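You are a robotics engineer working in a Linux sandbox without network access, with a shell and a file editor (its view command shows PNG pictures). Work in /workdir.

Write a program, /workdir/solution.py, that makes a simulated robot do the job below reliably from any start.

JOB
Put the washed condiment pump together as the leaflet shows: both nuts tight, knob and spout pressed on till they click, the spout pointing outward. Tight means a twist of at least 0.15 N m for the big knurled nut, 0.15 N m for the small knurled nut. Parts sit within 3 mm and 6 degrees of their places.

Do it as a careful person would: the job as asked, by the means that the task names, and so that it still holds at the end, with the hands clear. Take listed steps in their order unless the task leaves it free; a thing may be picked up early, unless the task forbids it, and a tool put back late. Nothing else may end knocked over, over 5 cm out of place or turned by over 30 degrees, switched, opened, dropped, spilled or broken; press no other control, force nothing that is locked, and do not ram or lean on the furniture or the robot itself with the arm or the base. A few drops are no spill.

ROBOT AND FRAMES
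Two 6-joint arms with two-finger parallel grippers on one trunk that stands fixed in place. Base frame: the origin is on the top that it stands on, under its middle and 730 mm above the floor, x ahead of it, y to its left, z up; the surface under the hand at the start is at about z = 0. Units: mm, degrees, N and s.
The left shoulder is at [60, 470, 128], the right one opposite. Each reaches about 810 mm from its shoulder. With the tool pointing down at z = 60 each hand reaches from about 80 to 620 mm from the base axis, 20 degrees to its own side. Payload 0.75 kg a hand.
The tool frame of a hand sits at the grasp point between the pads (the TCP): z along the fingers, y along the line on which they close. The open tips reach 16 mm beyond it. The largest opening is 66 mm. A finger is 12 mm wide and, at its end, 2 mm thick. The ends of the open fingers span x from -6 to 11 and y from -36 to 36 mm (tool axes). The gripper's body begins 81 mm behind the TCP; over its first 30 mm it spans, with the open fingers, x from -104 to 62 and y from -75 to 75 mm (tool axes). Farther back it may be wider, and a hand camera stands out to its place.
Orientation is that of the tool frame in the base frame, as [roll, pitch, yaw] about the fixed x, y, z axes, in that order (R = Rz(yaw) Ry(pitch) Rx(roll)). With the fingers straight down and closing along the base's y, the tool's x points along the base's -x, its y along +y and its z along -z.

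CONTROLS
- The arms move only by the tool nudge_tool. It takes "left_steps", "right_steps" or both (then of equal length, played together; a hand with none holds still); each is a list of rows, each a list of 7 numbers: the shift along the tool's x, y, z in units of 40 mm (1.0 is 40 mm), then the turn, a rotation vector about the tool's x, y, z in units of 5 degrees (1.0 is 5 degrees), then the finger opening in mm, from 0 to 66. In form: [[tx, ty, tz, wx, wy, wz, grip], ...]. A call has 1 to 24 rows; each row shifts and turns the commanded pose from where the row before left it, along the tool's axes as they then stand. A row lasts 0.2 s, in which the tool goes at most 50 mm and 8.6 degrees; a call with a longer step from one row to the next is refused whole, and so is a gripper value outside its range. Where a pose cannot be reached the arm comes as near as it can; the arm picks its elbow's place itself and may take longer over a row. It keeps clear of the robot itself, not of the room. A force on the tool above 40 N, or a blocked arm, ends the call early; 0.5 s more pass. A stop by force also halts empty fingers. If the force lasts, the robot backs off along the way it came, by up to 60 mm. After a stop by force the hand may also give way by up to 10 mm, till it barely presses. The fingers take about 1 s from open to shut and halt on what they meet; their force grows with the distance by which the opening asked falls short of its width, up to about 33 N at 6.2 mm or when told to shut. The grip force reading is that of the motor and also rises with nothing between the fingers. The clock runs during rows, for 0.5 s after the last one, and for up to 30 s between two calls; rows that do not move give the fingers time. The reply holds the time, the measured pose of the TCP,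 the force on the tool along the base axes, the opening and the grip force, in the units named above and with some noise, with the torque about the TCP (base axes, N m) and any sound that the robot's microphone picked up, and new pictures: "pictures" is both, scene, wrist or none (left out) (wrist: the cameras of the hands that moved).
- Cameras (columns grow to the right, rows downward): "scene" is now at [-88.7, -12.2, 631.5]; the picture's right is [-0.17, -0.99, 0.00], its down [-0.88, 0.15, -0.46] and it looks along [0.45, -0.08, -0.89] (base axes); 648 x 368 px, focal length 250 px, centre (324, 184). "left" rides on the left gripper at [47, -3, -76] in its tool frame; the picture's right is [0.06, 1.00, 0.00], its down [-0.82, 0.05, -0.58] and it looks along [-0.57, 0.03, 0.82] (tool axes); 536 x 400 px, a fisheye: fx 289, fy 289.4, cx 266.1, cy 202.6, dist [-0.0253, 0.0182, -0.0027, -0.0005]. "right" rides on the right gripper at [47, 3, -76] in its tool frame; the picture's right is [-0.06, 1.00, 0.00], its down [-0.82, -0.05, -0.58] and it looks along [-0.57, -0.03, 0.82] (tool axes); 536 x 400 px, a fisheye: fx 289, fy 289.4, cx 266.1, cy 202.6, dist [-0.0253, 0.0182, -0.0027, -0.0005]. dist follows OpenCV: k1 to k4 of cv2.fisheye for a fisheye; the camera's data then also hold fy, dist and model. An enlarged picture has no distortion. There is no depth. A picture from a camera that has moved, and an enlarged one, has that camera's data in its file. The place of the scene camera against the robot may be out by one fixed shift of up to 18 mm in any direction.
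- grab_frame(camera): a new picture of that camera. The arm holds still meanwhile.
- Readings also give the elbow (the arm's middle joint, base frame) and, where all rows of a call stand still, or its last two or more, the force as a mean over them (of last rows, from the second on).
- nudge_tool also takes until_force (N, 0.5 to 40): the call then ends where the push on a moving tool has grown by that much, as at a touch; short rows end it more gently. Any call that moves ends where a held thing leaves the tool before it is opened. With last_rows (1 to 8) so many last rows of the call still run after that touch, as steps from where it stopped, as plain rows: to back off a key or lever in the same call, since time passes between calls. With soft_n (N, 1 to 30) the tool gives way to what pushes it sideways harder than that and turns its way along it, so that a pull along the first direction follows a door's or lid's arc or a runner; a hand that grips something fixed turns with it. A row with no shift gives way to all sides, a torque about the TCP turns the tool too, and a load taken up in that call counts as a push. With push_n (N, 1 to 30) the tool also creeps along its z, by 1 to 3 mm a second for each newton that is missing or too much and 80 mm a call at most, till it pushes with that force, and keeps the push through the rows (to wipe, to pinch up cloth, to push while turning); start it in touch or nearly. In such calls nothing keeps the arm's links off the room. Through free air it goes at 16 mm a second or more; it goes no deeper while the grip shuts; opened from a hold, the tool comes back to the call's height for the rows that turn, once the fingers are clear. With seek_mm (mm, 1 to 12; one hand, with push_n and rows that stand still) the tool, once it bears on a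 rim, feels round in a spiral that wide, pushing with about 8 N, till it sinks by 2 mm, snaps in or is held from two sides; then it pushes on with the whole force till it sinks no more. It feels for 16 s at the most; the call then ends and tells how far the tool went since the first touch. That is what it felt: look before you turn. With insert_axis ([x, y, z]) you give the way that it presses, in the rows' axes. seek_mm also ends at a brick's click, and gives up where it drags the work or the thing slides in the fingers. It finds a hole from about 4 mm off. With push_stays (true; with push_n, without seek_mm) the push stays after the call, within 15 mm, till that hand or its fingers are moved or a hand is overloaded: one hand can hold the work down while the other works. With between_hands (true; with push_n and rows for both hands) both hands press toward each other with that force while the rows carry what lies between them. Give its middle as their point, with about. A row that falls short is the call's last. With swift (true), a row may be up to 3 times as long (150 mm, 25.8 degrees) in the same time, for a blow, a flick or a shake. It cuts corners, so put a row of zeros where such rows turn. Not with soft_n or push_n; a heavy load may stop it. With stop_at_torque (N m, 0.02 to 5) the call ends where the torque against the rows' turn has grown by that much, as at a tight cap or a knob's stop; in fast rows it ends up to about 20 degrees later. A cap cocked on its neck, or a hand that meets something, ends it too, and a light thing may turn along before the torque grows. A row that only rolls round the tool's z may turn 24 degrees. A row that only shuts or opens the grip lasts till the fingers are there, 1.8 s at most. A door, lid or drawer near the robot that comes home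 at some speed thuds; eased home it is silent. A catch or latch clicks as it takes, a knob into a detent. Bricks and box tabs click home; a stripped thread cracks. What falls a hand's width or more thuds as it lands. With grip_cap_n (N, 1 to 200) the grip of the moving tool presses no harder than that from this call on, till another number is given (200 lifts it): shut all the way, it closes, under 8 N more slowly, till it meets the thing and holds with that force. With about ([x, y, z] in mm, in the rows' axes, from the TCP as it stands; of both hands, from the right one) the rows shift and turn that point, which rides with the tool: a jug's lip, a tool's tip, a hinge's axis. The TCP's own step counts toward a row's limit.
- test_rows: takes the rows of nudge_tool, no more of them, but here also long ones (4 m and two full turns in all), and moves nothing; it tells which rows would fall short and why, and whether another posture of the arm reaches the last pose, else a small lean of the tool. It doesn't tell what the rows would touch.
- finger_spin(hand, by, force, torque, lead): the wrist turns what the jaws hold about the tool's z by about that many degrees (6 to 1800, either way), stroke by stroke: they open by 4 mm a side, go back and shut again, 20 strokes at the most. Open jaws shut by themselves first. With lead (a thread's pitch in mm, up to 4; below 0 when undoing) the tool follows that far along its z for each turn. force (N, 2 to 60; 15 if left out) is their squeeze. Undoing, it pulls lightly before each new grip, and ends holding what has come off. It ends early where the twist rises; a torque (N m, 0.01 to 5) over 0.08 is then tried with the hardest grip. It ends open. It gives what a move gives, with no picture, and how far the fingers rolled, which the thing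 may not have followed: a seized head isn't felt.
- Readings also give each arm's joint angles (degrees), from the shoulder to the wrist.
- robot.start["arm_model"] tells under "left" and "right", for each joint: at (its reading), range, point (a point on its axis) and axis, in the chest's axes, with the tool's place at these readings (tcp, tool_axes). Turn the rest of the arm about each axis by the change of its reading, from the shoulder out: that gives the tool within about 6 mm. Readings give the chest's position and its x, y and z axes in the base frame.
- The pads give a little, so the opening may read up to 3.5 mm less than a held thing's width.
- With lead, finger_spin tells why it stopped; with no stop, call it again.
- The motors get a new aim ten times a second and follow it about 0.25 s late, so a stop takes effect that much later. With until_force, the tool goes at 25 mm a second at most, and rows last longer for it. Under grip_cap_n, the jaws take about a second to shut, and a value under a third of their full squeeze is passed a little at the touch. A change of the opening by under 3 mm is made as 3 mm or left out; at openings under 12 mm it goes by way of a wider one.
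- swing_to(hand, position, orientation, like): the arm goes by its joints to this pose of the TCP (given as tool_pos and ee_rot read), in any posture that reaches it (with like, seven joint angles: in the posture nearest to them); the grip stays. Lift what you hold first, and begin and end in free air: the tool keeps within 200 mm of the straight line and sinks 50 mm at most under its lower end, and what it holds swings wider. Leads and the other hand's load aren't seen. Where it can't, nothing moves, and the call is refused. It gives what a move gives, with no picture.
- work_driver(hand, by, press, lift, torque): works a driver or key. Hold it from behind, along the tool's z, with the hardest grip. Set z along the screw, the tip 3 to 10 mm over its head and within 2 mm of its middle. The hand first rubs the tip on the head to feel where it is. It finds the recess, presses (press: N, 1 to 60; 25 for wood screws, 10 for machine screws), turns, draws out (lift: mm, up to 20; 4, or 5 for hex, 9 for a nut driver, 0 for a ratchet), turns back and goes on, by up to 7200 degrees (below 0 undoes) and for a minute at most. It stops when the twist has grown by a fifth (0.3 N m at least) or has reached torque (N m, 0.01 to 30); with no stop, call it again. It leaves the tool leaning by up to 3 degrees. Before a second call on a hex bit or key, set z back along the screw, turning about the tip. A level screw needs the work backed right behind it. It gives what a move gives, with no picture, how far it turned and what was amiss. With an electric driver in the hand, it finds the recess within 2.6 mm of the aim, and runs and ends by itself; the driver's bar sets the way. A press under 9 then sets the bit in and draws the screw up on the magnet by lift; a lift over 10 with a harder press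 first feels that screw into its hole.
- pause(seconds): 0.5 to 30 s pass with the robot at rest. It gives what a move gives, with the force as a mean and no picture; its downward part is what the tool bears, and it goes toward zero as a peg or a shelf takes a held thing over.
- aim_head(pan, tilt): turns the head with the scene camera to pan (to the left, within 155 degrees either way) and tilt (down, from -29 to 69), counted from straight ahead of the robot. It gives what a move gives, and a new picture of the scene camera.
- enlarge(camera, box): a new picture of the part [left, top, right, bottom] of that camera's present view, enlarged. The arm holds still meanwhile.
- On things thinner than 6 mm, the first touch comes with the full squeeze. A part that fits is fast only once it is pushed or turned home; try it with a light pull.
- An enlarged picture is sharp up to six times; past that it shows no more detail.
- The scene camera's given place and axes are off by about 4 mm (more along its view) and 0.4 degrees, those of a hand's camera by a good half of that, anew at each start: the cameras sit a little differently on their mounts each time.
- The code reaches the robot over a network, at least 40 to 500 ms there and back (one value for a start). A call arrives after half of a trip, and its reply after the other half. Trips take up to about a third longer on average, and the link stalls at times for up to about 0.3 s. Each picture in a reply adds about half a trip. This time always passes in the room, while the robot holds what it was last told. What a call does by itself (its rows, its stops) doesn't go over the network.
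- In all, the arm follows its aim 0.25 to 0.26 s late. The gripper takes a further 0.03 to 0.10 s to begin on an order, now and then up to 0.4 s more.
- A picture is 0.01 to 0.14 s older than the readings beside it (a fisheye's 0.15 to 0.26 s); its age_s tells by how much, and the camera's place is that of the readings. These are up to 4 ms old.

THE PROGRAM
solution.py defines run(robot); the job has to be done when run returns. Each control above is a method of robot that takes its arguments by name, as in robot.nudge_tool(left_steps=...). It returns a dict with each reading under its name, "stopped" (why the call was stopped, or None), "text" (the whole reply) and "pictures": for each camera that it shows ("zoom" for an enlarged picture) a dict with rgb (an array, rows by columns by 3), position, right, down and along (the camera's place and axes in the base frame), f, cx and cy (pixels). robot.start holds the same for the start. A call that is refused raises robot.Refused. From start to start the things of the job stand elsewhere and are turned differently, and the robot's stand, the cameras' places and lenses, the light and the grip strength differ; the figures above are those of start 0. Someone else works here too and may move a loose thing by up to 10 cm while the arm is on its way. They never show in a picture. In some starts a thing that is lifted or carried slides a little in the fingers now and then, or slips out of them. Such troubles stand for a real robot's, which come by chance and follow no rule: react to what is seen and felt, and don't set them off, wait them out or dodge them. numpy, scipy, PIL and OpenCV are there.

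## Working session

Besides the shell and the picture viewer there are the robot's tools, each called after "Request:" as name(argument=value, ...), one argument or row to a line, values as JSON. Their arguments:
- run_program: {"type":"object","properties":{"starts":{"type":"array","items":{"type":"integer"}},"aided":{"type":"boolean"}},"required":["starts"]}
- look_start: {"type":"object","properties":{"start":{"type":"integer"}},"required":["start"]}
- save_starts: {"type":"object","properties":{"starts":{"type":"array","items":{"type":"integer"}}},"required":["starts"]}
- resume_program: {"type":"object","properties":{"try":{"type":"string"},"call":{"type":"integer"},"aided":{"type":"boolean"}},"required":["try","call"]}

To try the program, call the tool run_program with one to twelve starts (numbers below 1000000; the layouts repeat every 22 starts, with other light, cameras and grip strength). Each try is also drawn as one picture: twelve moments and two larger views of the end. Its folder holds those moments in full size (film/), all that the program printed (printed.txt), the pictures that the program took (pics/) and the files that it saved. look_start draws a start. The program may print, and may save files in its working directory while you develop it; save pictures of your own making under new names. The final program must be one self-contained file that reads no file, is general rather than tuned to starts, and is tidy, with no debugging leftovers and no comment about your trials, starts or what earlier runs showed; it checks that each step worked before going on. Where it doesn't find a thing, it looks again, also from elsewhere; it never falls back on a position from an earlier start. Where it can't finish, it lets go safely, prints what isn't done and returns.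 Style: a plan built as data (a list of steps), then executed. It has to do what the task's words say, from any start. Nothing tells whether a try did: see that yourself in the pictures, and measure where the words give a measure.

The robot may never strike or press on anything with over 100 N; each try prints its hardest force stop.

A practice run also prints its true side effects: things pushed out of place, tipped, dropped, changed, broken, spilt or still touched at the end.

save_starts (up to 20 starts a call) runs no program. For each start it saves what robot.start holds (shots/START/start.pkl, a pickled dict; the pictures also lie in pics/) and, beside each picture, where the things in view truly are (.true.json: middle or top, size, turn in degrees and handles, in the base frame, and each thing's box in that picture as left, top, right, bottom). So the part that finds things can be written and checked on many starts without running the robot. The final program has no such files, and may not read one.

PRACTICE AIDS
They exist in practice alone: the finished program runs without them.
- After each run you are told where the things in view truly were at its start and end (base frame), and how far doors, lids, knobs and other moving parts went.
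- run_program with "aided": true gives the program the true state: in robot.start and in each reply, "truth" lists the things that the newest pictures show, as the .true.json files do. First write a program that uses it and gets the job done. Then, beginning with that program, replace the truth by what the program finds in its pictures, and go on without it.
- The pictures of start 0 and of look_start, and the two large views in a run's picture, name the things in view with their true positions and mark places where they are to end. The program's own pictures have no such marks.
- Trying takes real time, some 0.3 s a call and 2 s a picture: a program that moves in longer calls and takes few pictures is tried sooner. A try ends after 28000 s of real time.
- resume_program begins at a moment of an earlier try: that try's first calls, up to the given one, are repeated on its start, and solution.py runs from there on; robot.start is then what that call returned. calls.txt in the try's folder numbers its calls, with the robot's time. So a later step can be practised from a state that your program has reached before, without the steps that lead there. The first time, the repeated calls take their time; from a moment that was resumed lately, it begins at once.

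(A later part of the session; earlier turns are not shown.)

```bash
cd /workdir; cat src/60_bench* src/75_eyes*
```

```text
# ---------------------------------------------------------------------------
# What is on the bench, and how much room it leaves to a hand.
# ---------------------------------------------------------------------------

BOARD_TOP, RAIL_TOP = 8.0, 20.0


class Bench:
    """things: all that has been found, by name. fitted: the parts that are in the pump.
    doubted: things that are no longer where they were last seen. clutter: points that stand for
    whatever else is on the table."""

    def __init__(self):
        self.things = {}
        self.fitted = ["body"]
        self.doubted = set()
        self.clutter = np.zeros((0, 3))

    @property
    def pump(self):
        return [self.things[name] for name in self.fitted if name in self.things]

    def others(self, *names):
        return [thing for name, thing in self.things.items() if name not in names]

    def lost(self, names):
        return [name for name in names if name in self.doubted or name not in self.things]

    def in_pump(self, place):
        """The pose of a part that sits at this place in the body's frame."""
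        return self.things["body"].T @ frame(place)

    def kind(self, name):
        """What to look for under a name: the body comes with all that is in it."""
        if name != "body" or len(self.pump) < 2:
            return KINDS[name]
        back = inverse(self.things[name].T)
        return KINDS[name]._replace(thing=Thing(name, [thing.moved(back) for thing in self.pump]))

    def without(self, names):
        other = copy.copy(self)
        other.things = {thing.name: thing for thing in self.others(*names, *self.fitted * ("body" in names))}
        return other

    def put(self, thing):
        """Notes where a thing has been found."""
        if thing.name == "body" and self.pump:
            self.move_pump(thing.T @ inverse(self.things["body"].T))
        else:
            self.things[thing.name] = thing
        self.doubted.discard(thing.name)

    def move_pump(self, move):
        for thing in self.pump:
            self.things[thing.name] = thing.moved(move)

    def floor(self, points, margin=0.0, rails=False):
        """The height of the table or of a board under points."""
        height = np.zeros(points.shape[:-1])
        for board in (self.things[name] for name in BOARDS if name in self.things):
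            for slab in board.shapes if rails else board.shapes[:1]:
                if isinstance(slab, Slab):
                    height[slab.covers(apply(inverse(board.T), points), margin)] = slab.high
        return height

    def uneven(self, point, radius):
        """Whether a board's edge runs near a point."""
        return bool(np.ptp(self.floor(point + circle(radius, 10)[0] * radius)))

    def collides(self, thing):
        """Whether a thing would reach well into another."""
        rivals = self.others(*BOARDS) if thing.name in PARTS else self.others()
        pairs = [pair for other in rivals for pair in itertools.permutations((thing, other))]
        return any(a.contains(b.beads()).mean() > 0.08 for a, b in pairs)

    def beads(self, *but):
        """Points on all that rises above the floor."""
        clouds = [self.clutter] + [thing.beads() for thing in (POLE, FOOT, ARM_BASE)]
        for thing in self.others(*but):
            cloud = thing.beads()
            clouds.append(cloud[cloud[:, 2] > BOARD_TOP + 1] if thing.name in BOARDS else cloud)
        return np.concatenate(clouds)


def distance_to(hull, points):
    return (points @ hull.normals.T - hull.offsets).max(1).min(initial=100.0)


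def hand_room(T, opening, beads):
    """How far the points lie from the fingers and from the rest of the hand, beyond what each needs."""
    points = apply(inverse(T), beads)
    points = points[(np.abs(points - (-20, 0, -95)) < (130, 115, 150)).all(1)]
    points[:, 1] = np.abs(points[:, 1])
    behind = points[points[:, 2] < -40]
    return min(distance_to(jaws(opening).shapes[0], points) - 2, *(distance_to(part, behind) - 7 for part in HAND))


def floor_room(T, opening, bench):
    """The same for the floor, and for many poses at once."""
    rooms = []
    for shapes, need in ((jaws(opening).shapes, 1.5), (HAND, 7)):
        corners = np.concatenate([shape.corners for shape in shapes])
        points = corners @ np.swapaxes(T[..., :3, :3], -1, -2) + T[..., None, :3, 3]
        rooms.append((points[..., 2] - bench.floor(points, 1.5)).min(-1) - need)
    return np.minimum(*rooms)


def forearm_room(arm, q, tree):
    elbow, wrist = arm.chain.skeleton(q + arm.errors[:6])[0][[2, 4]]
    return tree.query(np.linspace(elbow, wrist, 10))[0].min() - 45


# ---------------------------------------------------------------------------
# Keeping the bench up to date by what the cameras show.
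# ---------------------------------------------------------------------------

FAINT, SURE, PLAIN = 0.3, 0.5, 0.7
SIDE_ON = 0.45


def level(T):
    """The pose stood upright on the table."""
    return frame(T[:3, 3] * (1, 1, 0), turn(Z * bearing(T[:3, 0])))


def carried(old, new):
    """The motion from one pose of a part to another, less the spin where that is of no account."""
    if old.name in UNSYMMETRIC:
        return new.T @ inverse(old.T)
    return shifted(about(old.middle, turn_onto(old.axis, new.axis)), new.middle - old.middle)


def along_axes(R, shifts, turns):
    """A doubt with these scatters along and round the axes of R."""
    both = block_diag(R, R)
    return both @ spread(*shifts, *turns) @ both.T


def refit(thing, view, pivot, doubt, hiders, anew=False):
    """The thing where the view shows it, and how well it shows. Where it shows poorly, the doubt is
    widened. A spring has to be tried in several spins."""
    spring, trials = thing.name == "spring", []
    loose = np.r_[0 * Z, thing.axis] * (10 if spring else 0)
    for factor, handicap in ((1, 0), (9, 0.08)):
        for spin in range(0, 360, 40) if spring and (anew or handicap) else (0,):
            spun = thing.moved(about(thing.middle, turn(thing.axis * spin)))
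            found = sight([spun], view, pivot, factor * doubt + thing.doubt + np.outer(loose, loose), hiders)
            seen = spun.moved(found.move)
            trials.append((seen, view.agreement([seen], hiders), handicap))
        seen, score, _ = max(trials, key=lambda trial: trial[1] - trial[2])
        if score > SURE + 0.1:
            break
    seen.doubt = thing.doubt / 3
    return seen, score


class Eyes:
    """Takes the pictures and notes on the bench what they show. head is the scene camera's true pose."""

    def __init__(self, link, bench):
        self.link, self.bench, self.head = link, bench, None

    @staticmethod
    def hiders(arm):
        return [arm.fingers] + ([] if arm.held is None else [arm.load])

    def overview(self):
        """The scene camera's picture of the bench: whole, and enlarged."""
        picture = self.link("aim_head", pan=-8, tilt=62)["pictures"]["scene"]
        view = View(picture, self.head)
        if self.head is None:
            locate_camera(view)
            self.head = view.T
        return view, View(mosaic(self.link, picture), self.head)

    def survey(self):
        """Finds all that the scene camera shows, the large and plain things first."""
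        whole, enlarged = self.overview()
        search = Search(whole, self.bench, UPRIGHTS + STAND)
        search.heed_table()
        search.find([KINDS[name] for name in LEAFLETS], 0.22)
        search = Search(enlarged, self.bench, UPRIGHTS + STAND)
        for names, sure in ((BOARDS, 0.35), (PARTS[:1], 0.35), (PARTS[1:9], 0.6), (PARTS[1:], 0.35)):
            search.find([KINDS[name] for name in self.bench.lost(names)], sure)
        self.bench.clutter = search.clutter()

    def search(self, view, hiders, names, sure):
        """Those of the named things that a view shows, wherever they were thought to be."""
        search = Search(view, self.bench.without(names), hiders + UPRIGHTS + STAND)
        return search.find([self.bench.kind(name) for name in names], sure)

    def review(self, view, hiders, wanted=(), sure=0.5):
        """Looks for the wanted things, and for any loose part that does not show where it should."""
        bench, names = self.bench, list(wanted)
        for thing in bench.others(*wanted, *bench.fitted, *BOARDS, *LEAFLETS):
            before = hiders + UPRIGHTS + bench.others(thing.name, *BOARDS)
            in_sight = len(view.outline([thing], before)[0]) / view.scale(thing.middle) > thing.radius
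            if thing.name in bench.doubted or (in_sight and view.best_shift([thing], 5, before)[1] < FAINT):
                names.append(thing.name)
        for thing in self.search(view, hiders, names, sure) if names else ():
            bench.put(thing)

    def take_bearings(self, arm):
        """Sets the arm's idea of its pose right by all that is known on the bench. Returns the picture."""
        view = arm.view()
        arm.calibrate(view, self.bench.others("spring", *self.bench.doubted), self.hiders(arm))
        return view

    def close_look(self, arm, thing, mm):
        """A loose part as it shows within a few times mm of where it is put, and how well."""
        tilt = 0.3 if abs(thing.axis[2]) > 0.9995 else 2 * mm
        doubt = spread(mm, mm, 0.6 + 0.1 * tilt, tilt, tilt, 1.5 * mm)
        hiders = [arm.fingers] + self.bench.others(thing.name)
        return refit(thing, arm.view(thing.beads()), thing.middle, doubt, hiders, mm > 1)

    def see(self, arm, name, mm, whole=None):
        """Finds a loose part again. If it shows poorly or lies oddly, the whole picture is searched
        for a better match."""
        trials = [self.close_look(arm, self.bench.things[name], mm)]
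        if whole and (trials[0][1] < PLAIN or oddity(trials[0][0]) > 0.02):
            trials += [self.close_look(arm, rival, mm) for rival in self.search(whole, [arm.fingers], [name], 0.3)]
        seen, score = max(trials, key=lambda trial: trial[1] - oddity(trial[0]) / 3)
        if score < FAINT + 0.08:
            self.bench.doubted.add(name)
            raise Setback(f"the {name} is not where it was")
        self.bench.put(seen)
        return seen

    def see_load(self, arm, view=None, fresh=False):
        """Finds how a part sits in the fingers: it may have slid up or down, or swung round the pads.
        A spring's coils match in many poses, so these are combed finely."""
        load, tool, hiders = arm.load, arm.tool, [arm.fingers] + self.bench.pump
        doubt = along_axes(tool[:3, :3], (0.3, 1 if fresh else 0.3, 0.3), (1, 2, 1)) + spread(0, 0, 1.5, 0, 0, 0)
        pivot, view, spring = apply(tool, PINCH), view or arm.view(load.beads()), load.name == "spring"

        def slipped(slide, swing):
            return load.moved(shifted(about(pivot, turn(tool[:3, 1] * swing)), -slide * Z))

        def moved(slide, swing):
            handicap = (0.06 * bool(slide or swing) + 0.007 * (abs(slide) + abs(swing))) / (3 if spring else 1)
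            return *refit(slipped(slide, swing), view, pivot, doubt, hiders), handicap

        trials = [moved(0, 0)]
        if trials[0][1] < PLAIN:
            ways = itertools.product((0, 3.5, 7), (0, -9, 9, -20, 20))
            if spring:
                ways = itertools.product(range(-3, 12), range(-24, 25))
                ways = sorted(ways, key=lambda way: -view.agreement([slipped(*way)], hiders))[:3]
            trials += [moved(*way) for way in ways if any(way)]
        seen, score, _ = max(trials, key=lambda trial: trial[1] - trial[2])
        if score >= SURE - 0.08 * spring:
            arm.held = seen.moved(inverse(tool))
        elif fresh or trials[0][1] < FAINT:
            raise Setback(f"the {load.name} has shifted in the fingers")

    def see_touching(self, arm, view, lead, height):
        """The same for a part whose point lead is known to bear on a rim at this height. That tells
        how far off it is, unless it is seen from the side."""
        load = arm.load
        point = apply(load.T, lead)
        ray = unit(point - view.eye)
        if ray[2] > -SIDE_ON or abs(height - point[2]) > 2.5:
            return
        load = load.at(shifted(load.T, ray * (height - point[2]) / ray[2]))
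        doubt = spread(1, 1, 0.1, 0, 0, 0) + along_axes(arm.tool[:3, :3], 0 * Z, (0.3, 0.5, 0.3))
        seen, score = refit(load, view, apply(load.T, lead), doubt, [arm.fingers] + self.bench.pump)
        if score >= SURE:
            arm.held = seen.moved(inverse(arm.tool))

    def see_pump(self, arm, mm=1.0):
        """Finds the pump again, by all in it but the plunger, which may lean. Returns the picture,
        which also shows the arm's load."""
        bench, hiders = self.bench, self.hiders(arm)
        body = bench.things["body"]
        view = arm.view(np.concatenate([thing.beads() for thing in bench.pump + hiders[1:]]))
        back = level(body.T) @ inverse(body.T)
        things = [thing.moved(back) for thing in bench.pump if thing.name != "plunger"]
        hiders += [thing for thing in bench.pump if thing.name == "plunger"]
        posts = apply(level(body.T), [BARREL + 100 * Z, RISER + 100 * Z])
        pivot = min(posts, key=lambda post: norm(post - arm.tool[:3, 3]))

        def within(mm, yaw):
            spun, doubt = about(pivot, turn(Z * yaw)), spread(mm, mm, 0.5, 0.2, 0.2, 0.7 * mm)
            found = sight([thing.moved(spun) for thing in things], view, pivot, doubt, hiders)
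            return found._replace(move=found.move @ spun)

        found = within(mm, 0)
        if found.share < 0.58:
            wider = max((within(3 * mm, yaw) for yaw in range(-9, 10, 3)), key=lambda other: other.share)
            found = wider if wider.share > found.share + 0.08 else found
        if found.share >= 0.35:
            bench.move_pump(found.move @ back)
        elif found.count > 100:
            bench.doubted.add("body")
            raise Setback("the pump is not where it was")
        if found.share >= 0.5 and "cover plate" in bench.fitted:
            self.see_plate(arm, view)
        return view

    def see_plate(self, arm, view):
        """Finds where the cover plate lies, within the play of its holes."""
        self.see_fitted(arm, view, "cover plate", spread(0.2, 0.2, 0.01, 0.01, 0.01, 0.4))
        plate, middle = self.bench.things["cover plate"], self.bench.in_pump(85 * Z)
        play = norm(apply(plate.T, [BARREL, RISER]) - apply(middle, [BARREL, RISER]), axis=1).max()
        self.bench.put(plate.at(between(middle, plate.T, 1 / max(play, 1))))

    def shows_down_bore(self, view, name):
        """Whether a sunken part shows from above: the outlet ball by its colour, the spring by its
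        rings along the barrel's smooth wall, the inlet ball by its outline."""
        thing, barrel, around = self.bench.things[name], self.bench.in_pump(BARREL), spokes(24)[0]
        if name == "outlet ball":
            red, green, _ = view.sample(view.project(thing.middle + 4 * around)).mean(0)
            return red > 1.7 * green
        if name == "spring":
            wall = np.array([view.project(apply(barrel, 15.3 * around + z * Z)) for z in range(30, 76, 3)])
            shades = np.log(view.sample(wall).mean(2) + 10)
            return np.median(np.abs(np.diff(shades, axis=0)).sum(0)) > 0.8
        lid = Thing("lid", [Slab(oblong(200, 200), 106, 107, holes=[(0, 0, 15.3)])], barrel)
        return refit(thing, view, thing.middle, spread(2.5, 2.5, 2.5, 0.1, 0.1, 0.1), [lid])[1] > SURE

    def see_fitted(self, arm, view, name, doubt):
        """Finds how a part stands in the pump. Tells whether it shows."""
        thing, hiders = self.bench.things[name], self.hiders(arm) + self.bench.others(name)
        spins = [thing.at(thing.T @ frame(R=turn(Z * yaw))) for yaw in (range(-60, 61, 2) if name == "spout" else (0,))]
        spins.sort(key=lambda spun: -view.agreement([spun], hiders, 3))
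        trials = (refit(spun, view, spun.T[:3, 3], doubt, hiders) for spun in spins[:5])
        seen, score = max(trials, key=lambda trial: trial[1])
        if score >= SURE:
            self.bench.things[name] = seen
        return score >= SURE
```

```bash
cd /workdir; cat src/80_hands*
```

```text
# ---------------------------------------------------------------------------
# Handling parts.
# ---------------------------------------------------------------------------

Entry = namedtuple("Entry", "on mouth lead side tilts yaw", defaults=[0])
Entry.__doc__ = """A narrow place on a part's way in: its point lead has to meet the point mouth of
another part, and go over it (side 1) or into it (-1). The tilts are tried in turn; with none, the
place is wide enough to go straight through. The part is turned by yaw against the body."""
PARKING = vec(330, 480, 290)
LOOKOUTS = [vec(x, y, 0) for y in (-220, -10, -420, 170) for x in (420, 220)]
TOUR = [((300, 190, 290), 0, 0), ((330, 130, 250), 80, 0), ((300, 40, 230), 150, 15), ((270, 250, 230), -60, 20)]


class Hands:
    """Moves the two arms about the bench, and takes up, sets down and inserts parts."""

    def __init__(self, link, bench):
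        self.link, self.bench = link, bench
        self.arms = [Arm(link, "right"), Arm(link, "left")]
        self.main = self.arms[0]
        self.eyes = Eyes(link, bench)
        self.planner = Planner(self.arms, bench)
        self.calibrated = []

    @staticmethod
    def parking(arm):
        return frame(PARKING * (1, np.sign(arm.chain.shoulder[1]), 1), DOWN)

    def wake(self, arm):
        """Raises an arm from wherever it starts and swings it aside."""
        arm.grip = WIDEST
        arm.play([shifted(arm.aim, max(0, PARKING[2] - arm.aim[2, 3]) * Z)])
        arm.swing(self.parking(arm))

    def park(self, arm):
        if norm(difference(arm.tool, self.parking(arm))[:3]) > 60:
            self.move(arm, self.parking(arm))

    def move(self, arm, T):
        goal = arm.postures(T)
        if np.isnan(goal).any():
            raise Setback("the arm does not reach there")
        arm.anchor()
        arm.follow(self.planner.route(arm, goal))
        arm.anchor()

    def go(self, arm, T):
        """Takes an arm to a pose, with the other one out of its way."""
        self.park(self.arms[arm is self.main])
        if arm not in self.calibrated:
            self.calibrate(arm)
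        self.move(arm, T)

    def calibrate(self, arm):
        """Shows the bench to an arm's camera from several sides."""
        side, sure = np.sign(arm.chain.shoulder[1]), False
        for spot, yaw, tilt in TOUR:
            self.move(arm, frame(vec(*spot) * (1, side, 1), pointing(yaw * -side, -tilt)))
            sure |= arm.calibrate(arm.view(), self.bench.others(), [arm.fingers], (0,) if sure else range(-6, 7, 3))
        if not sure:
            raise Setback(f"the {arm.side} hand's camera does not make out the bench")
        self.calibrated.append(arm)

    def look_at(self, arm, point, mm, slants=(0,), yaws=every(30)):
        """Takes a hand's camera to so far from a point, at one of these slants from the vertical."""
        if arm.held is None:
            arm.grip = WIDEST
        poses = []
        for yaw, slant, extra in itertools.product(yaws, slants, (0, -12)):
            eye = point + mm * turn(Z * yaw) @ turn(Y * -slant) @ Z
            T = frame(R=pointing(yaw, slant - extra - 20))
            poses.append(shifted(T, eye - apply(T @ arm.mount, 0 * Z)))
        self.go(arm, poses[self.planner.easiest(arm, poses, 8)])

    def hunt(self, names):
        """Looks for lost things: where they last were, from the head, and all over the bench."""
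        bench = self.bench
        last = [bench.things[name].middle * (1, 1, 0) for name in bench.lost(names) if name in bench.things]
        for sure, spot in itertools.product((0.5, 0.35), last + [None] + LOOKOUTS):
            if not bench.lost(names):
                return
            if spot is None:
                for arm in self.arms:
                    self.park(arm)
                self.eyes.review(self.eyes.overview()[1], [], bench.lost(names), sure)
                continue
            try:
                self.look_at(self.main, spot, 290, (10, 25, 40))
            except Setback:
                continue
            self.eyes.review(self.eyes.take_bearings(self.main), self.eyes.hiders(self.main), bench.lost(names), sure)
        if bench.lost(names):
            raise Impasse(f"the {bench.lost(names)[0]} is nowhere to be seen")

    def inspect(self, name):
        """Has the nearer hand take a close look at a loose part."""
        middle = self.bench.things[name].middle
        arm = min(self.arms, key=lambda arm: norm(arm.chain.shoulder - middle))
        self.look_at(arm, middle, 180, (0, 15, 30))
        self.eyes.see(arm, name, 3.0, self.eyes.take_bearings(arm))

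    def approach(self, choice):
        """Brings the hand before a part and looks for it there. Returns the pose in which to grasp
        it, or None if it does not lie as was thought."""
        arm, thing = choice.arm, choice.thing
        arm.grip = choice.opening
        self.planner.spent.append(thing.T @ choice.grasp)
        poses = [backed(thing.T @ choice.grasp, mm) for mm in (BACK_OFF, 40, 30)]
        self.go(arm, next((T for T in poses if np.isfinite(arm.postures(T)).all() and arm.own_room(T) > 0), poses[-1]))
        view = self.eyes.take_bearings(arm)
        self.eyes.review(view, [arm.fingers])
        found = self.eyes.see(arm, thing.name, 2.0, view)
        if thing.name in TWO_FACED and found.axis @ thing.axis < 0:
            found = turned_over(found)
            self.bench.put(found)
        T = carried(thing, found) @ thing.T @ choice.grasp
        change = difference(T, thing.T @ choice.grasp)
        if norm(change[:3]) < 7 and norm(change[3:]) < 8:
            return T
        self.planner.spent.pop()
        return None

    def pick(self, choice, T):
        """Takes a part up, with the tool in this pose."""
        arm, name = choice.arm, choice.thing.name
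        arm.glide(backed(T, 14))
        self.eyes.take_bearings(arm)
        T = carried(self.bench.things[name], self.eyes.see(arm, name, 1.0)) @ T
        arm.glide(backed(T, 3), 5)
        arm.settle(T, mm=0.8, tries=3)
        arm.set_grip(0)
        if not -4 < arm.width - choice.width < 3:
            arm.set_grip(choice.opening)
            self.bench.doubted.add(name)
            raise Setback(f"the fingers did not close on the {name}")
        centring = frame(-Y * apply(inverse(arm.tool) @ T, PINCH)[1])
        arm.held = self.bench.things.pop(name).moved(centring @ inverse(arm.tool))
        arm.glide(shifted(arm.tool, 25 * Z))
        self.eyes.see_load(arm, fresh=True)

    @staticmethod
    def tool_for(arm, goal, lead=0 * Z, tool=None):
        """The tool's pose that brings the held part's point lead to a pose."""
        tool = arm.tool if tool is None else tool
        load = arm.held.moved(tool)
        R = goal[:3, :3] @ load.T[:3, :3].T if load.name in UNSYMMETRIC else turn_onto(load.axis, goal[:3, 2])
        return frame(goal[:3, 3] + R @ (tool[:3, 3] - apply(load.T, lead)), R @ tool[:3, :3])

    def let_go(self, arm, opening):
        load, arm.held = arm.load, None
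        self.bench.put(load)
        arm.set_grip(opening)
        arm.back_off(BACK_OFF)

    def bring(self, choice, shift):
        """Carries the held part to its goal, but for a shift."""
        T = choice.goal @ choice.grasp
        self.planner.spent.append(T)
        self.go(choice.arm, shifted(self.tool_for(choice.arm, choice.goal, tool=T), shift))

    def put_down(self, choice, look=True):
        arm = choice.arm
        self.bring(choice, 25 * Z)
        self.eyes.take_bearings(arm)
        if look:
            self.eyes.see_load(arm)
        T = self.tool_for(arm, choice.goal)
        arm.glide(shifted(T, 4 * Z))
        arm.glide(shifted(T, -1 * Z), 2.5, learn=0)
        self.let_go(arm, choice.opening)

    def set_aside(self, arm):
        """Lays what an arm holds on a free spot of the table."""
        kind = KINDS[arm.held.name]
        for rotations, gap in ((kind.steady, 6), (kind.rests, 3)):
            goals = [shifted(rest.T, 3 * Z) for rest in self.planner.rests(arm.held, rotations)]
            choice = self.planner.carry(arm, goals, gap)
            if choice is not NO_CHOICE:
                return self.put_down(choice, look=False)
        raise Setback(f"there is no room to set the {arm.held.name} down")

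    def withdraw(self, arm):
        """Lifts a hand clear of what it was at, and finds out whether it has lost its load."""
        if arm.held is None and arm.width > 5:
            arm.set_grip(max(arm.grip, arm.width + 10 * (arm.grip == 0)))
        else:
            arm.rest()
        if arm.held is not None and arm.width < 5:
            load, arm.held = arm.load, None
            self.bench.put(resting(load, KINDS[load.name].steady[0], load.middle * (1, 1, 0)))
            self.bench.doubted.add(load.name)
        own = np.concatenate([thing.beads() for thing in self.eyes.hiders(arm)])
        beads = self.bench.beads()
        near = beads[cKDTree(own[:, :2]).query(beads[:, :2])[0] < 20]
        rise = near[:, 2].max(initial=BOARD_TOP) + 15 - own[:, 2].min()
        if rise > 0 and arm.held is None:
            arm.back_off(min(rise, BACK_OFF))
        elif rise > 0:
            arm.glide(shifted(arm.tool, rise * Z), learn=0)

    def mouth(self, entry):
        """Where and how turned a part has to enter."""
        body = self.bench.things["body"].T
        return frame(apply(self.bench.things[entry.on].T, entry.mouth), body[:3, :3] @ turn(Z * entry.yaw))

    def offset(self, arm, entry):
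        return apply(arm.load.T, entry.lead) - self.mouth(entry)[:3, 3]

    def look_in(self, arm, entry, lean=0.3):
        """Finds the pump and the held part from where the hand is. A spring needs a closer picture,
        lest its coils blur into each other."""
        view = self.eyes.see_pump(arm)
        if entry.on != "body":
            self.eyes.see_fitted(arm, view, entry.on, spread(0.1, 0.1, 0.1, lean, lean, 0.01))
        if arm.held.name == "spring":
            view = arm.view(arm.load.beads())
        self.eyes.see_load(arm, view)
        return view

    def over(self, arm, entry, height, aside=0.0, tilt=0.0):
        """The tool's pose with the held part over a mouth, and set off and dipped toward the camera."""
        mouth, near = self.mouth(entry), unit(arm.tool[:3, 0] * (1, 1, 0))
        goal = frame(mouth[:3, 3] + height * Z + aside * near, turn(np.cross(Z, near) * tilt) @ mouth[:3, :3])
        return self.tool_for(arm, goal, entry.lead)

    def enter(self, arm, entry):
        """Gets the held part past a narrow place. Tilted, its low edge passes the rim first, is drawn
        against it, and so leads the rest in. Each attempt allows for how the last ones have missed."""
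        swivel, allowance = 0.6 if arm.held.name == "cover plate" else 0.1, 0 * Z
        if not entry.tilts:
            self.look_in(arm, entry)
            arm.glide(self.over(arm, entry, 3), 5)
            arm.settle(self.over(arm, entry, 0), apply(arm.held.T, entry.lead), 1.2, swivel)
            return
        side_on = unit(arm.camera_at(arm.q)[:3, 3] - apply(arm.load.T, entry.lead))[2] < SIDE_ON
        for attempt, tilt in zip(range(9), itertools.cycle(entry.tilts)):
            while tilt and np.isnan(arm.postures(self.over(arm, entry, 9, 0, tilt + 2))).any():
                tilt -= 1
            aside = min(1.3 + side_on + 0.3 * attempt, 3) * entry.side * bool(tilt)
            arm.glide(self.over(arm, entry, 9, aside, tilt), 6)
            self.look_in(arm, entry)
            hover = self.over(arm, entry, 4, aside, tilt)
            arm.glide(hover, 2)
            arm.settle(hover, apply(arm.held.T, entry.lead), 0.7, swivel, 2)
            way = ((-1.5, aside, tilt), (-2.5, -0.8 * aside, tilt), (-4, -0.3 * aside, 0), (-5.5, 0, 0))
            arm.trace([shifted(self.over(arm, entry, *stage), allowance) for stage in way], 4 if tilt else 2)
            view = self.look_in(arm, entry)
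            offset = self.offset(arm, entry)
            if offset[2] < -2.2 and norm(offset[:2]) < 2.5:
                return
            allowance = 0.5 * allowance - 0.6 * np.clip(offset, -2, 2) * (1, 1, 0)
            self.eyes.see_touching(arm, view, entry.lead, self.mouth(entry)[2, 3])
        raise Setback(f"the {arm.held.name} does not go in")
```

```bash
cd /workdir; cat src/90_job*; cat src/45_parts*
```

```text
# ---------------------------------------------------------------------------
# The steps of the job.
# ---------------------------------------------------------------------------

Fitting = namedtuple("Fitting", "post release rest home entries yaws", defaults=[(0,)])
Fitting.__doc__ = """How a part goes in: on which post; at what heights of its foot it is let go, comes
to rest, and is home; past which narrow places; and how it may be turned then, the best way first."""
INTO_BARREL = Entry("body", BARREL + 107 * Z, 0 * Z, -1, (0, 0, 5))
OVER_RISER = Entry("body", RISER + 128 * Z, 0 * Z, 1, (8,))
OVER_ROD = Entry("plunger", 97.5 * Z, 0 * Z, 1, (0, 0, 8))
OVER_BARREL = INTO_BARREL._replace(side=1, tilts=(0, 5))
FITTINGS = {
    "inlet ball": Fitting(BARREL, 106, 18, 18, [INTO_BARREL._replace(tilts=())]),
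    "spring": Fitting(BARREL, 68, 18, 18, [INTO_BARREL]),
    "plunger": Fitting(BARREL, 79, 76.2, 76.2, [INTO_BARREL]),
    "cover plate": Fitting(0 * Z, 87, 85, 85, [OVER_ROD._replace(lead=BARREL, tilts=()),
                                               OVER_RISER._replace(lead=RISER, tilts=(0, 0, 4)),
                                               OVER_BARREL._replace(lead=BARREL, tilts=(0, 0, 4))]),
    "small nut": Fitting(RISER, 101, 99, 93, [OVER_RISER]),
    "big nut": Fitting(BARREL, 100, 99, 93, [OVER_ROD._replace(lead=15.3 * Z), OVER_BARREL]),
    "outlet ball": Fitting(RISER, 128.5, 117, 117, [OVER_RISER._replace(tilts=())]),
    "spout": Fitting(RISER, 118, 116, 114.5, [OVER_RISER], (0, 40, -40, 80, -80, 120, -120)),
    "first collar": Fitting(BARREL, 116, 114, 114, [OVER_ROD]),
    "second collar": Fitting(BARREL, 131, 129, 129, [OVER_ROD]),
    "knob": Fitting(BARREL, 165, 164.5, 163.5, [OVER_ROD]),
}
SUNKEN = ("inlet ball", "spring", "outlet ball")
PITCH = 2.0
STROKE_START, STROKE = -150, 280  # of the wrist roll
TIGHT = 0.36  # N m as read, which includes the wrist's friction


def stance(yaw, tilt=0.0, point=0 * Z):
    """The pose of a tool that has a point between its finger tips at the origin."""
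    return frame(R=pointing(yaw, tilt)) @ frame(-point - TIP * Z)


def tips_height(name):
    """How high on a nut the finger tips stay when they work it on its post."""
    return GRIPS[name].heights[0] - BITE + 1


class Job:
    """The actions that the plan is made of. Each raises a Setback unless it sees that it has worked."""

    def __init__(self, robot):
        self.link, self.bench = Link(robot), Bench()
        self.hands = Hands(self.link, self.bench)
        self.arm, self.eyes, self.planner = self.hands.main, self.hands.eyes, self.hands.planner
        self.snaps_before = 0

    def place(self, name, height, yaw=0.0):
        return self.bench.in_pump(FITTINGS[name].post + height * Z) @ frame(R=turn(Z * yaw))

    def seats(self, name):
        """The poses in which a part may be let go."""
        return [self.place(name, FITTINGS[name].release, yaw) for yaw in FITTINGS[name].yaws]

    def yaw_of(self, name, T):
        """Which of the ways that a part may be turned comes nearest to a pose."""
        yaw = bearing(T[:3, 0]) - bearing(self.bench.things["body"].T[:3, 0])
        return min(FITTINGS[name].yaws, key=lambda allowed: abs(wrap(allowed - yaw)))

    def assume(self, name, height, yaw=0.0):
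        self.bench.put(KINDS[name].thing.at(self.place(name, height, yaw)))

    def misfit(self, name, height):
        """How far a part lies from its place at this height: a shift and a turn, in the body's axes."""
        thing, place = self.bench.things[name], self.place(name, height)
        return difference(inverse(place) @ carried(thing.at(place), thing) @ place, np.eye(4))

    def find(self, _):
        """Finds the pump's parts, and all that stands near them."""
        for arm in self.hands.arms:
            self.hands.wake(arm)
        self.eyes.survey()
        self.hands.hunt(PARTS)

    def fetch(self, name, rise):
        """Gets a part into the main hand, if need be by way of the table or the other hand."""
        hands = self.hands
        for _ in range(8):
            hands.hunt(["body", name])
            choice, direct = self.planner.plan(name, self.seats(name), rise)
            if choice is NO_CHOICE:
                self.planner.lenience = min(self.planner.lenience + 1, 4)
                hands.inspect(name)
                raise Setback(f"there is little room to take hold of the {name}")
            T = hands.approach(choice)
            if T is not None:
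                hands.pick(choice, T)
                if direct:
                    return
                hands.put_down(choice)
        raise Setback(f"the {name} cannot be got hold of")

    def put_in(self, name):
        """Brings a part to its post, lets it go there, and sees that it has come to rest."""
        hands, arm, fitting = self.hands, self.arm, FITTINGS[name]
        if name not in self.bench.fitted:
            self.snaps_before = self.link.snaps
            first = fitting.entries[0]
            rise = hands.mouth(first)[2, 3] + 20 - fitting.release
            if arm.held is None:
                self.fetch(name, rise)
            hands.hunt(["body"])
            choice = self.planner.carry(arm, self.seats(name), 4, rise, SEAT_FEE)
            if choice is NO_CHOICE:
                raise Setback(f"the {name} cannot be put in as it is held")
            beyond = -unit((choice.goal @ choice.grasp)[:3, 0] * (1, 1, 0)) * (GRIPS[name].width / 2 + 5)
            hands.bring(choice, rise * Z + beyond * (name != "cover plate"))
            self.eyes.take_bearings(arm)
            hands.look_in(arm, first, 1.5)
            if first.lead[2] or not first.tilts:
                arm.glide(hands.over(arm, first, first.lead[2] + 10))
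            yaw = self.yaw_of(name, choice.goal)
            for entry in fitting.entries:
                hands.enter(arm, entry._replace(yaw=yaw))
            arm.glide(hands.tool_for(arm, self.place(name, fitting.release, yaw)), 5, learn=0)
            self.bench.fitted.append(name)
            hands.let_go(arm, choice.opening)
        if self.is_in(name, fitting.rest):
            return
        if name == "small nut" and norm(self.misfit(name, fitting.home)[:3]) < 3:
            self.take_off(name)
            raise Setback(f"the {name} has sunk past the thread, so it is upside down")
        self.bench.fitted.remove(name)
        self.bench.doubted.add(name)
        raise Setback(f"the {name} has not come to rest in its place")

    def take_off(self, name):
        """Lifts an upside-down nut off its post and lays it aside."""
        arm = self.arm
        self.come_down(name, tips_height(name), jaw_opening(GRIPS[name].width, 5), [stance(yaw) for yaw in every(30)])
        arm.set_grip(0)
        self.bench.fitted.remove(name)
        arm.held = turned_over(self.bench.things.pop(name)).moved(inverse(arm.tool))
        arm.glide(shifted(arm.tool, BACK_OFF * Z), 6, learn=0)
        self.eyes.see_load(arm, fresh=True)
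        self.hands.set_aside(arm)

    def is_in(self, name, height):
        """Looks, from up to three sides, whether a part stands in the pump at this height."""
        if name in SUNKEN:
            return self.is_down_the_bore(name, height)
        front, yaw = bearing(-self.arm.tool[:3, 0]), self.yaw_of(name, self.bench.things[name].T)
        doubt = spread(0.3, 0.3, 2, 0.7, 0.7, 2 * (name in UNSYMMETRIC) + 0.01)
        for side in (0, 120, 240):
            self.assume(name, height, yaw)
            if side:
                self.hands.look_at(self.arm, self.bench.things[name].middle, 165, (35,), front + side + vec(0, -30, 30))
            view = self.eyes.see_pump(self.arm, 1.5)
            shows = self.eyes.see_fitted(self.arm, view, name, doubt)
            misfit = self.misfit(name, height)
            if shows and norm(misfit[:3]) < 3 and norm(misfit[3:5]) < 5:
                self.assume(name, height, misfit[5])
                return True
        return False

    def is_down_the_bore(self, name, height):
        """The same for a part that shows from above alone."""
        self.assume(name, height)
        for yaws in (every(30), every(30, 180), range(180, 360, 30)):
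            self.hands.look_at(self.arm, self.place(name, 128)[:3, 3], 125, yaws=yaws)
            if self.eyes.shows_down_bore(self.eyes.see_pump(self.arm, 1.5), name):
                return True
        return False

    def on(self, name, height, T):
        """A stance of the tool, taken on a fitted part's axis at a height."""
        return shifted(T, apply(self.bench.things[name].T, height * Z))

    def come_down(self, name, height, opening, stances):
        """Takes the tool down to a fitted part in the easiest of some stances, and returns that."""
        arm, rise = self.arm, KINDS[name].thing.cloud[:, 2].max() + 15 - height
        arm.grip = opening
        fees = [angle_between(T[:3, 2], -Z) / 4 for T in stances]
        T = stances[self.planner.easiest(arm, [self.on(name, height, T) for T in stances], -6, max(rise, 35), fees)]
        self.hands.go(arm, self.on(name, height + rise, T))
        self.eyes.take_bearings(arm)
        self.eyes.see_pump(arm)
        arm.glide(self.on(name, height + 3, T))
        arm.settle(self.on(name, height, T), inverse(T)[:3, 3], 1.0, tries=3)
        return T

    def screw(self, name):
        """Turns a nut down, stroke by stroke, till it is tight. A push keeps the pump from turning along."""
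        arm, fitting, opening = self.arm, FITTINGS[name], jaw_opening(GRIPS[name].width, 5)
        tips = tips_height(name)
        self.come_down(name, tips, opening, [stance(yaw) for yaw in every(30)])
        for _ in range(9):
            arm.roll(STROKE_START - arm.q[5])
            self.eyes.see_pump(arm, 1.5)
            arm.settle(self.on(name, tips, stance(bearing(-arm.tool[:3, 0]))), 0 * Z, 0.8, tries=3)
            arm.set_grip(0)
            if abs(arm.width - GRIPS[name].width) > 4:
                raise Setback(f"the fingers did not close on the {name}")
            left = self.misfit(name, fitting.home)[2]
            arm.bear_down(arm.q, 8)
            stopped = arm.roll(STROKE, 23 if left > PITCH else 6, stop_at_torque=0.12)
            tight = stopped and self.tighten(name)
            self.assume(name, fitting.home + max(left - PITCH * (arm.q[5] - STROKE_START) / 360, 0))
            arm.rest()
            arm.set_grip(opening)
            if tight:
                arm.glide(shifted(arm.tool, 30 * Z))
                if not self.is_in(name, fitting.home):
                    raise Setback(f"the {name} is stuck above its seat")
                return
        raise Setback(f"the {name} does not get tight")

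    def tighten(self, name):
        """Twists the gripped nut a little further, and tells whether it resists. The finger tips must
        not have slid down onto the cover plate, whose friction would feel the same."""
        arm, high_readings = self.arm, 0
        plate = self.place(name, FITTINGS[name].home)[2, 3]
        arm.bear_down(arm.q, 10)
        for _ in range(14):
            arm.roll(2)
            if apply(arm.tool, TIP * Z)[2] < plate + 1.5:
                break
            twist = arm.reading("moment")[2]
            high_readings += twist > TIGHT
            if high_readings == 2 or twist > TIGHT + 0.12:
                return True
        return False

    def point_outward(self, name):
        """Turns the spout till it points away from the barrel."""
        arm, rest, opening = self.arm, FITTINGS[name].rest, jaw_opening(GRIPS[name].width, 6)
        for near_enough in (1.5, 1.5, 1.5, 2, 2.5, 3):
            T = self.bench.things[name].T
            yaws = bearing(T[:3, 0]) + vec(0, 180)
            self.hands.look_at(arm, apply(T, (20, 0, 30)), 150, (10,), np.add.outer(yaws, (0, -20, 20)).ravel())
            if not self.eyes.see_fitted(arm, self.eyes.see_pump(arm), name, spread(0.2, 0.2, 0.5, 0.3, 0.3, 2)):
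                raise Setback(f"the {name} does not show")
            astray = self.misfit(name, rest)[5]
            self.assume(name, rest, astray)
            if abs(astray) < near_enough:
                return
            stances = [stance(bearing(self.bench.things[name].T[:3, 0]) + yaw) for yaw in (0, 180)]
            rolls = arm.postures(np.array([self.on(name, 18, T) for T in stances]))[:, 5] + astray
            self.come_down(name, 18, opening, [T for T, roll in zip(stances, rolls) if not abs(roll) > 160])
            arm.set_grip(0)
            arm.roll(astray, max(1.5, abs(astray) / 20))
            arm.set_grip(opening)
            self.assume(name, rest)
            arm.glide(shifted(arm.tool, 35 * Z))
        raise Setback(f"the {name} does not stay pointing outward")

    def press(self, name):
        """Presses on a part with the shut fingers, harder and harder, till it clicks."""
        arm, fitting = self.arm, FITTINGS[name]
        top = apply(KINDS[name].thing.T, KINDS[name].thing.shapes[0].high * Z)[2]
        if self.link.snaps == self.snaps_before:
            stances = [stance(yaw, tilt, EDGE if tilt else PAD) for yaw in every(30) for tilt in (0, 15, 30)]
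            q = arm.postures(self.on(name, top, self.come_down(name, top + 3, 0, stances)))
            for newtons in range(6, 37, 3):
                arm.bear_down(q, newtons)
                if self.link.snaps > self.snaps_before or arm.reading("ft_force")[2] > 33:
                    break
            arm.bear_down(q, 3)
            arm.glide(shifted(arm.tool, 35 * Z), learn=0)
            arm.set_grip(WIDEST)
        if self.link.snaps == self.snaps_before:
            raise Setback(f"the {name} has not clicked")
        if not self.is_in(name, fitting.home) or abs(self.misfit(name, fitting.home)[5]) > 6:
            raise Setback(f"the {name} does not sit as it should")

    def stand_clear(self, _):
        for arm in self.hands.arms:
            self.hands.park(arm)

    def recover(self, keep):
        """Gets the hands clear after a setback. The main hand may keep its load for another try."""
        for arm in self.hands.calibrated:
            self.hands.withdraw(arm)
            if arm.held is not None and not (keep and arm is self.arm):
                self.hands.hunt(["body"])
                self.hands.set_aside(arm)

    def carry_out(self, step):
        self.planner.start_afresh()
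        for attempt in range(TRIES):
            try:
                if attempt:
                    self.recover(keep=attempt % 2)
                return step.action(self, step.part)
            except MISHAPS as mishap:
                print(f"{step.words}: {mishap}")
        raise Impasse(f"{TRIES} tries have failed")

    def give_up(self):
        """Lets go of everything as safely as can be, and takes the hands away."""
        for ending in (lambda: self.recover(keep=False),) * 2 + (lambda: self.stand_clear(None),):
            with contextlib.suppress(Impasse, *MISHAPS):
                ending()


# ---------------------------------------------------------------------------
# The plan, in the leaflet's order.
# ---------------------------------------------------------------------------

TRIES = 10
Step = namedtuple("Step", "words action part")
PLAN = [
    Step("find the parts", Job.find, None),
    Step("put the inlet ball into the barrel", Job.put_in, "inlet ball"),
    Step("put the spring into the barrel", Job.put_in, "spring"),
    Step("put the plunger into the barrel", Job.put_in, "plunger"),
    Step("lay the cover plate on", Job.put_in, "cover plate"),
    Step("put the small nut on the riser", Job.put_in, "small nut"),
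    Step("tighten the small nut", Job.screw, "small nut"),
    Step("put the big nut on the barrel", Job.put_in, "big nut"),
    Step("tighten the big nut", Job.screw, "big nut"),
    Step("put the outlet ball into the riser", Job.put_in, "outlet ball"),
    Step("put the spout on the riser", Job.put_in, "spout"),
    Step("point the spout outward", Job.point_outward, "spout"),
    Step("press the spout on", Job.press, "spout"),
    Step("put the first collar on the rod", Job.put_in, "first collar"),
    Step("put the second collar on the rod", Job.put_in, "second collar"),
    Step("put the knob on the rod", Job.put_in, "knob"),
    Step("press the knob on", Job.press, "knob"),
    Step("take the hands away", Job.stand_clear, None),
]


def run(robot):
    job = Job(robot)
    for number, step in enumerate(PLAN):
        try:
            job.carry_out(step)
        except Impasse as impasse:
            job.give_up()
            print(f"Gave up: {impasse}. Not done:", "; ".join(step.words for step in PLAN[number:]))
            return
    print("The pump is put together.")
# ---------------------------------------------------------------------------
# The pump's parts and what stands round them. A part's origin is the middle of
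# its foot as it sits in the pump; the spout and the riser point along x.
# ---------------------------------------------------------------------------

BARREL, RISER = vec(-33, 0, 0), vec(37, 0, 0)


def fillet(radius, height, size, top):
    """The profile of a rounded rim."""
    angles = np.radians((90, 60, 30, 0) if top else (0, 30, 60, 90))
    return [(radius - size + size * np.sin(a), height + (-size if top else size) * (1 - np.cos(a))) for a in angles]


def spout_shapes():
    path = [(13.5, 0, 28.3), (47, 0, 32.6), (52, 0, 30), (63.6, 0, 15.2)]
    cap = Lathe([(14.5, 0), *fillet(14.5, 36, 2.5, True)], rings=[(11.3, 0, -1)])
    return [cap] + [pipe(a, b, 5.4, rims=(False, b is path[-1])) for a, b in zip(path, path[1:])]


def rests(*ways):
    """Rotations in which a thing may lie: each way is (spin, pitch, yaws)."""
    return [turn(Z * yaw) @ turn(Y * pitch) @ turn(Z * spin) for spin, pitch, yaws in ways for yaw in yaws]


def every(degrees, span=360):
    return range(0, span, degrees)


STANDING, INVERTED = (0, 0, [0]), (0, 180, [0])
Kind = namedtuple("Kind", "thing tone rests leaning steady")


def kind(name, shapes, tone, ways, leaning=(), steady=(STANDING,)):
    """ways: how the thing may lie on the flat; leaning: how on a board's edge; steady: how it may be set down."""
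    return name, Kind(Thing(name, shapes), tone, rests(*ways), rests(*leaning), rests(*steady))


COLLAR = [drum(12, 0, 15, rings=[(6.3, 15, 1), (6.3, 0, -1)])], "yellow", [STANDING, (0, 90, every(30, 180))], \
    [(0, 26, every(45))], [STANDING, (0, 90, every(45, 180))]
LEAFLET = [Slab(np.array(oblong(300, 420)) - (150, 0), -3, 0)], "white", [(0, 119.5, range(-42, 43, 3))]
KINDS = dict([
    kind("body", [Slab(oblong(134.4, 74.5, 18), 0, 17.8),
                  drum(20.9, 17.8, 85, place=frame(BARREL)),
                  drum(18, 85, 107, rings=[(15.3, 107, 1)], place=frame(BARREL)),
                  drum(13.9, 17.8, 85, place=frame(RISER)),
                  drum(11, 85, 128, rings=[(7.6, 128, 1)], place=frame(RISER))], None, [(0, 0, every(10))]),
    kind("cover plate", [Slab(oblong(148, 58), 0, 8, holes=[(BARREL[0], 0, 18.9), (RISER[0], 0, 11.8)])],
         "black", [(0, 0, every(6))], steady=[(0, 0, every(45))]),
    kind("inlet ball", [Ball(9.5)], "white", [STANDING]),
    kind("outlet ball", [Ball(7)], "red", [STANDING]),
    kind("first collar", *COLLAR),
    kind("second collar", *COLLAR),
    kind("knob", [Lathe(fillet(18.8, 12.2, 2.7, False) + fillet(18.8, 26, 2.7, True)),
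                  drum(10.8, 0, 12.2, rings=[(6.1, 0, -1)], rims=(True, False))], "black",
         [STANDING, INVERTED, (0, 90, every(20)), (0, 100, every(20)), (0, 58, every(30))], [(0, 22, every(60))],
         [STANDING, INVERTED, (0, 90, every(45))]),
    kind("big nut", [drum(23.5, 0, 21, rings=[(6.3, 21, 1), (18.4, 0, -1)])], None,
         [STANDING, INVERTED, (0, 90, every(30))], [(0, 13, every(60))], [STANDING, INVERTED, (0, 90, every(45))]),
    kind("small nut", [drum(16.5, 0, 14, rings=[(11.4, 14, 1), (11.4, 0, -1)])], None,
         [STANDING, (0, 90, every(30, 180))], [(0, 18, every(60))], [STANDING, INVERTED, (0, 90, every(45))]),
    kind("plunger", [Lathe([(14, 0), (14.9, 1), (14.9, 16.3)], rings=[(14.9, 6, 0), (14.9, 9.6, 0)]),
                     Lathe([(5.9, 16.3), (5.9, 96.5), (4.9, 97.5)])], "white",
         [STANDING, (0, 96.3, every(10))], steady=[STANDING, (0, 96.3, every(45))]),
    kind("spout", spout_shapes(), None,
         [(0, 0, every(20)), (0, 178, every(12)), (82, 90, every(12)), (-82, 90, every(12))],
         [(side * spin, pitch, every(12)) for side in (1, -1) for spin, pitch in ((86, 76), (86, 108), (97, 90))],
         [(82, 90, every(45)), (-82, 90, every(45)), (0, 178, every(45))]),
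    kind("spring", [Coil(12.85, 1.1, np.interp(np.arange(199) / 22, (0.75, 8.25), (1.15, 56.85)), 22)], None,
         [(0, 0, every(45)), (0, 90, every(12)), (180, 90, every(12, 180))], steady=[STANDING, (0, 90, every(45))]),
    kind("peg board", [Slab(oblong(169, 219), 0, 8),
                       drum(10.3, 8, 32.5, place=frame((-40, 75.3, 0))),
                       drum(9.3, 8, 25, place=frame((-45, 0.3, 0))),
                       drum(20.1, 8, 19.7, rings=[(15.9, 19.7, 1)], place=frame((40, 5.4, 0))),
                       drum(11, 8, 10.5, rings=[(7, 10.5, 1)], place=frame((-45, -70, 0))),
                       drum(8.8, 8, 10, rings=[(5, 10, 1)], place=frame((40, -70, 0)))], "blue", [(0, 0, every(3))]),
    kind("drying board", [Slab(oblong(189, 229), 0, 8)]
         + [Slab(np.array(oblong(8, 68)) + (x, 74), 8, 20) for x in (-60, 60)], "blue", [(0, 0, every(3))]),
    kind("first leaflet", *LEAFLET),
    kind("second leaflet", *LEAFLET),
])
BOARDS, LEAFLETS = ("peg board", "drying board"), ("first leaflet", "second leaflet")
PARTS = [name for name in KINDS if name not in BOARDS + LEAFLETS]

POLE = Thing("trunk", [pipe((0, 0, 30), (-150, 0, 560), 30)])
FOOT = Thing("trunk foot", [drum(50.3, 0, 32.6, rims=(False, True))], frame((1.8, 0.3, 0)))
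ARM_PLATE = Thing("arm plate", [Slab([111.3 * heading(22.5 + 45 * k)[:2] for k in range(8)], 0, 6)])
ARM_TURRET = Thing("arm turret", [drum(72, 6, 80), block((-300, -85), (-70, 70), (0, 60))])
STAND = [FOOT] + [ARM_PLATE.at(frame((60, y, 0))) for y in (470, -470)]
ARM_BASE = Thing("arm base", [drum(105, 0, 6), drum(72, 6, 80)], STAND[2].T)
UPRIGHTS = [POLE] + [ARM_TURRET.at(plate.T) for plate in STAND[1:]]
```

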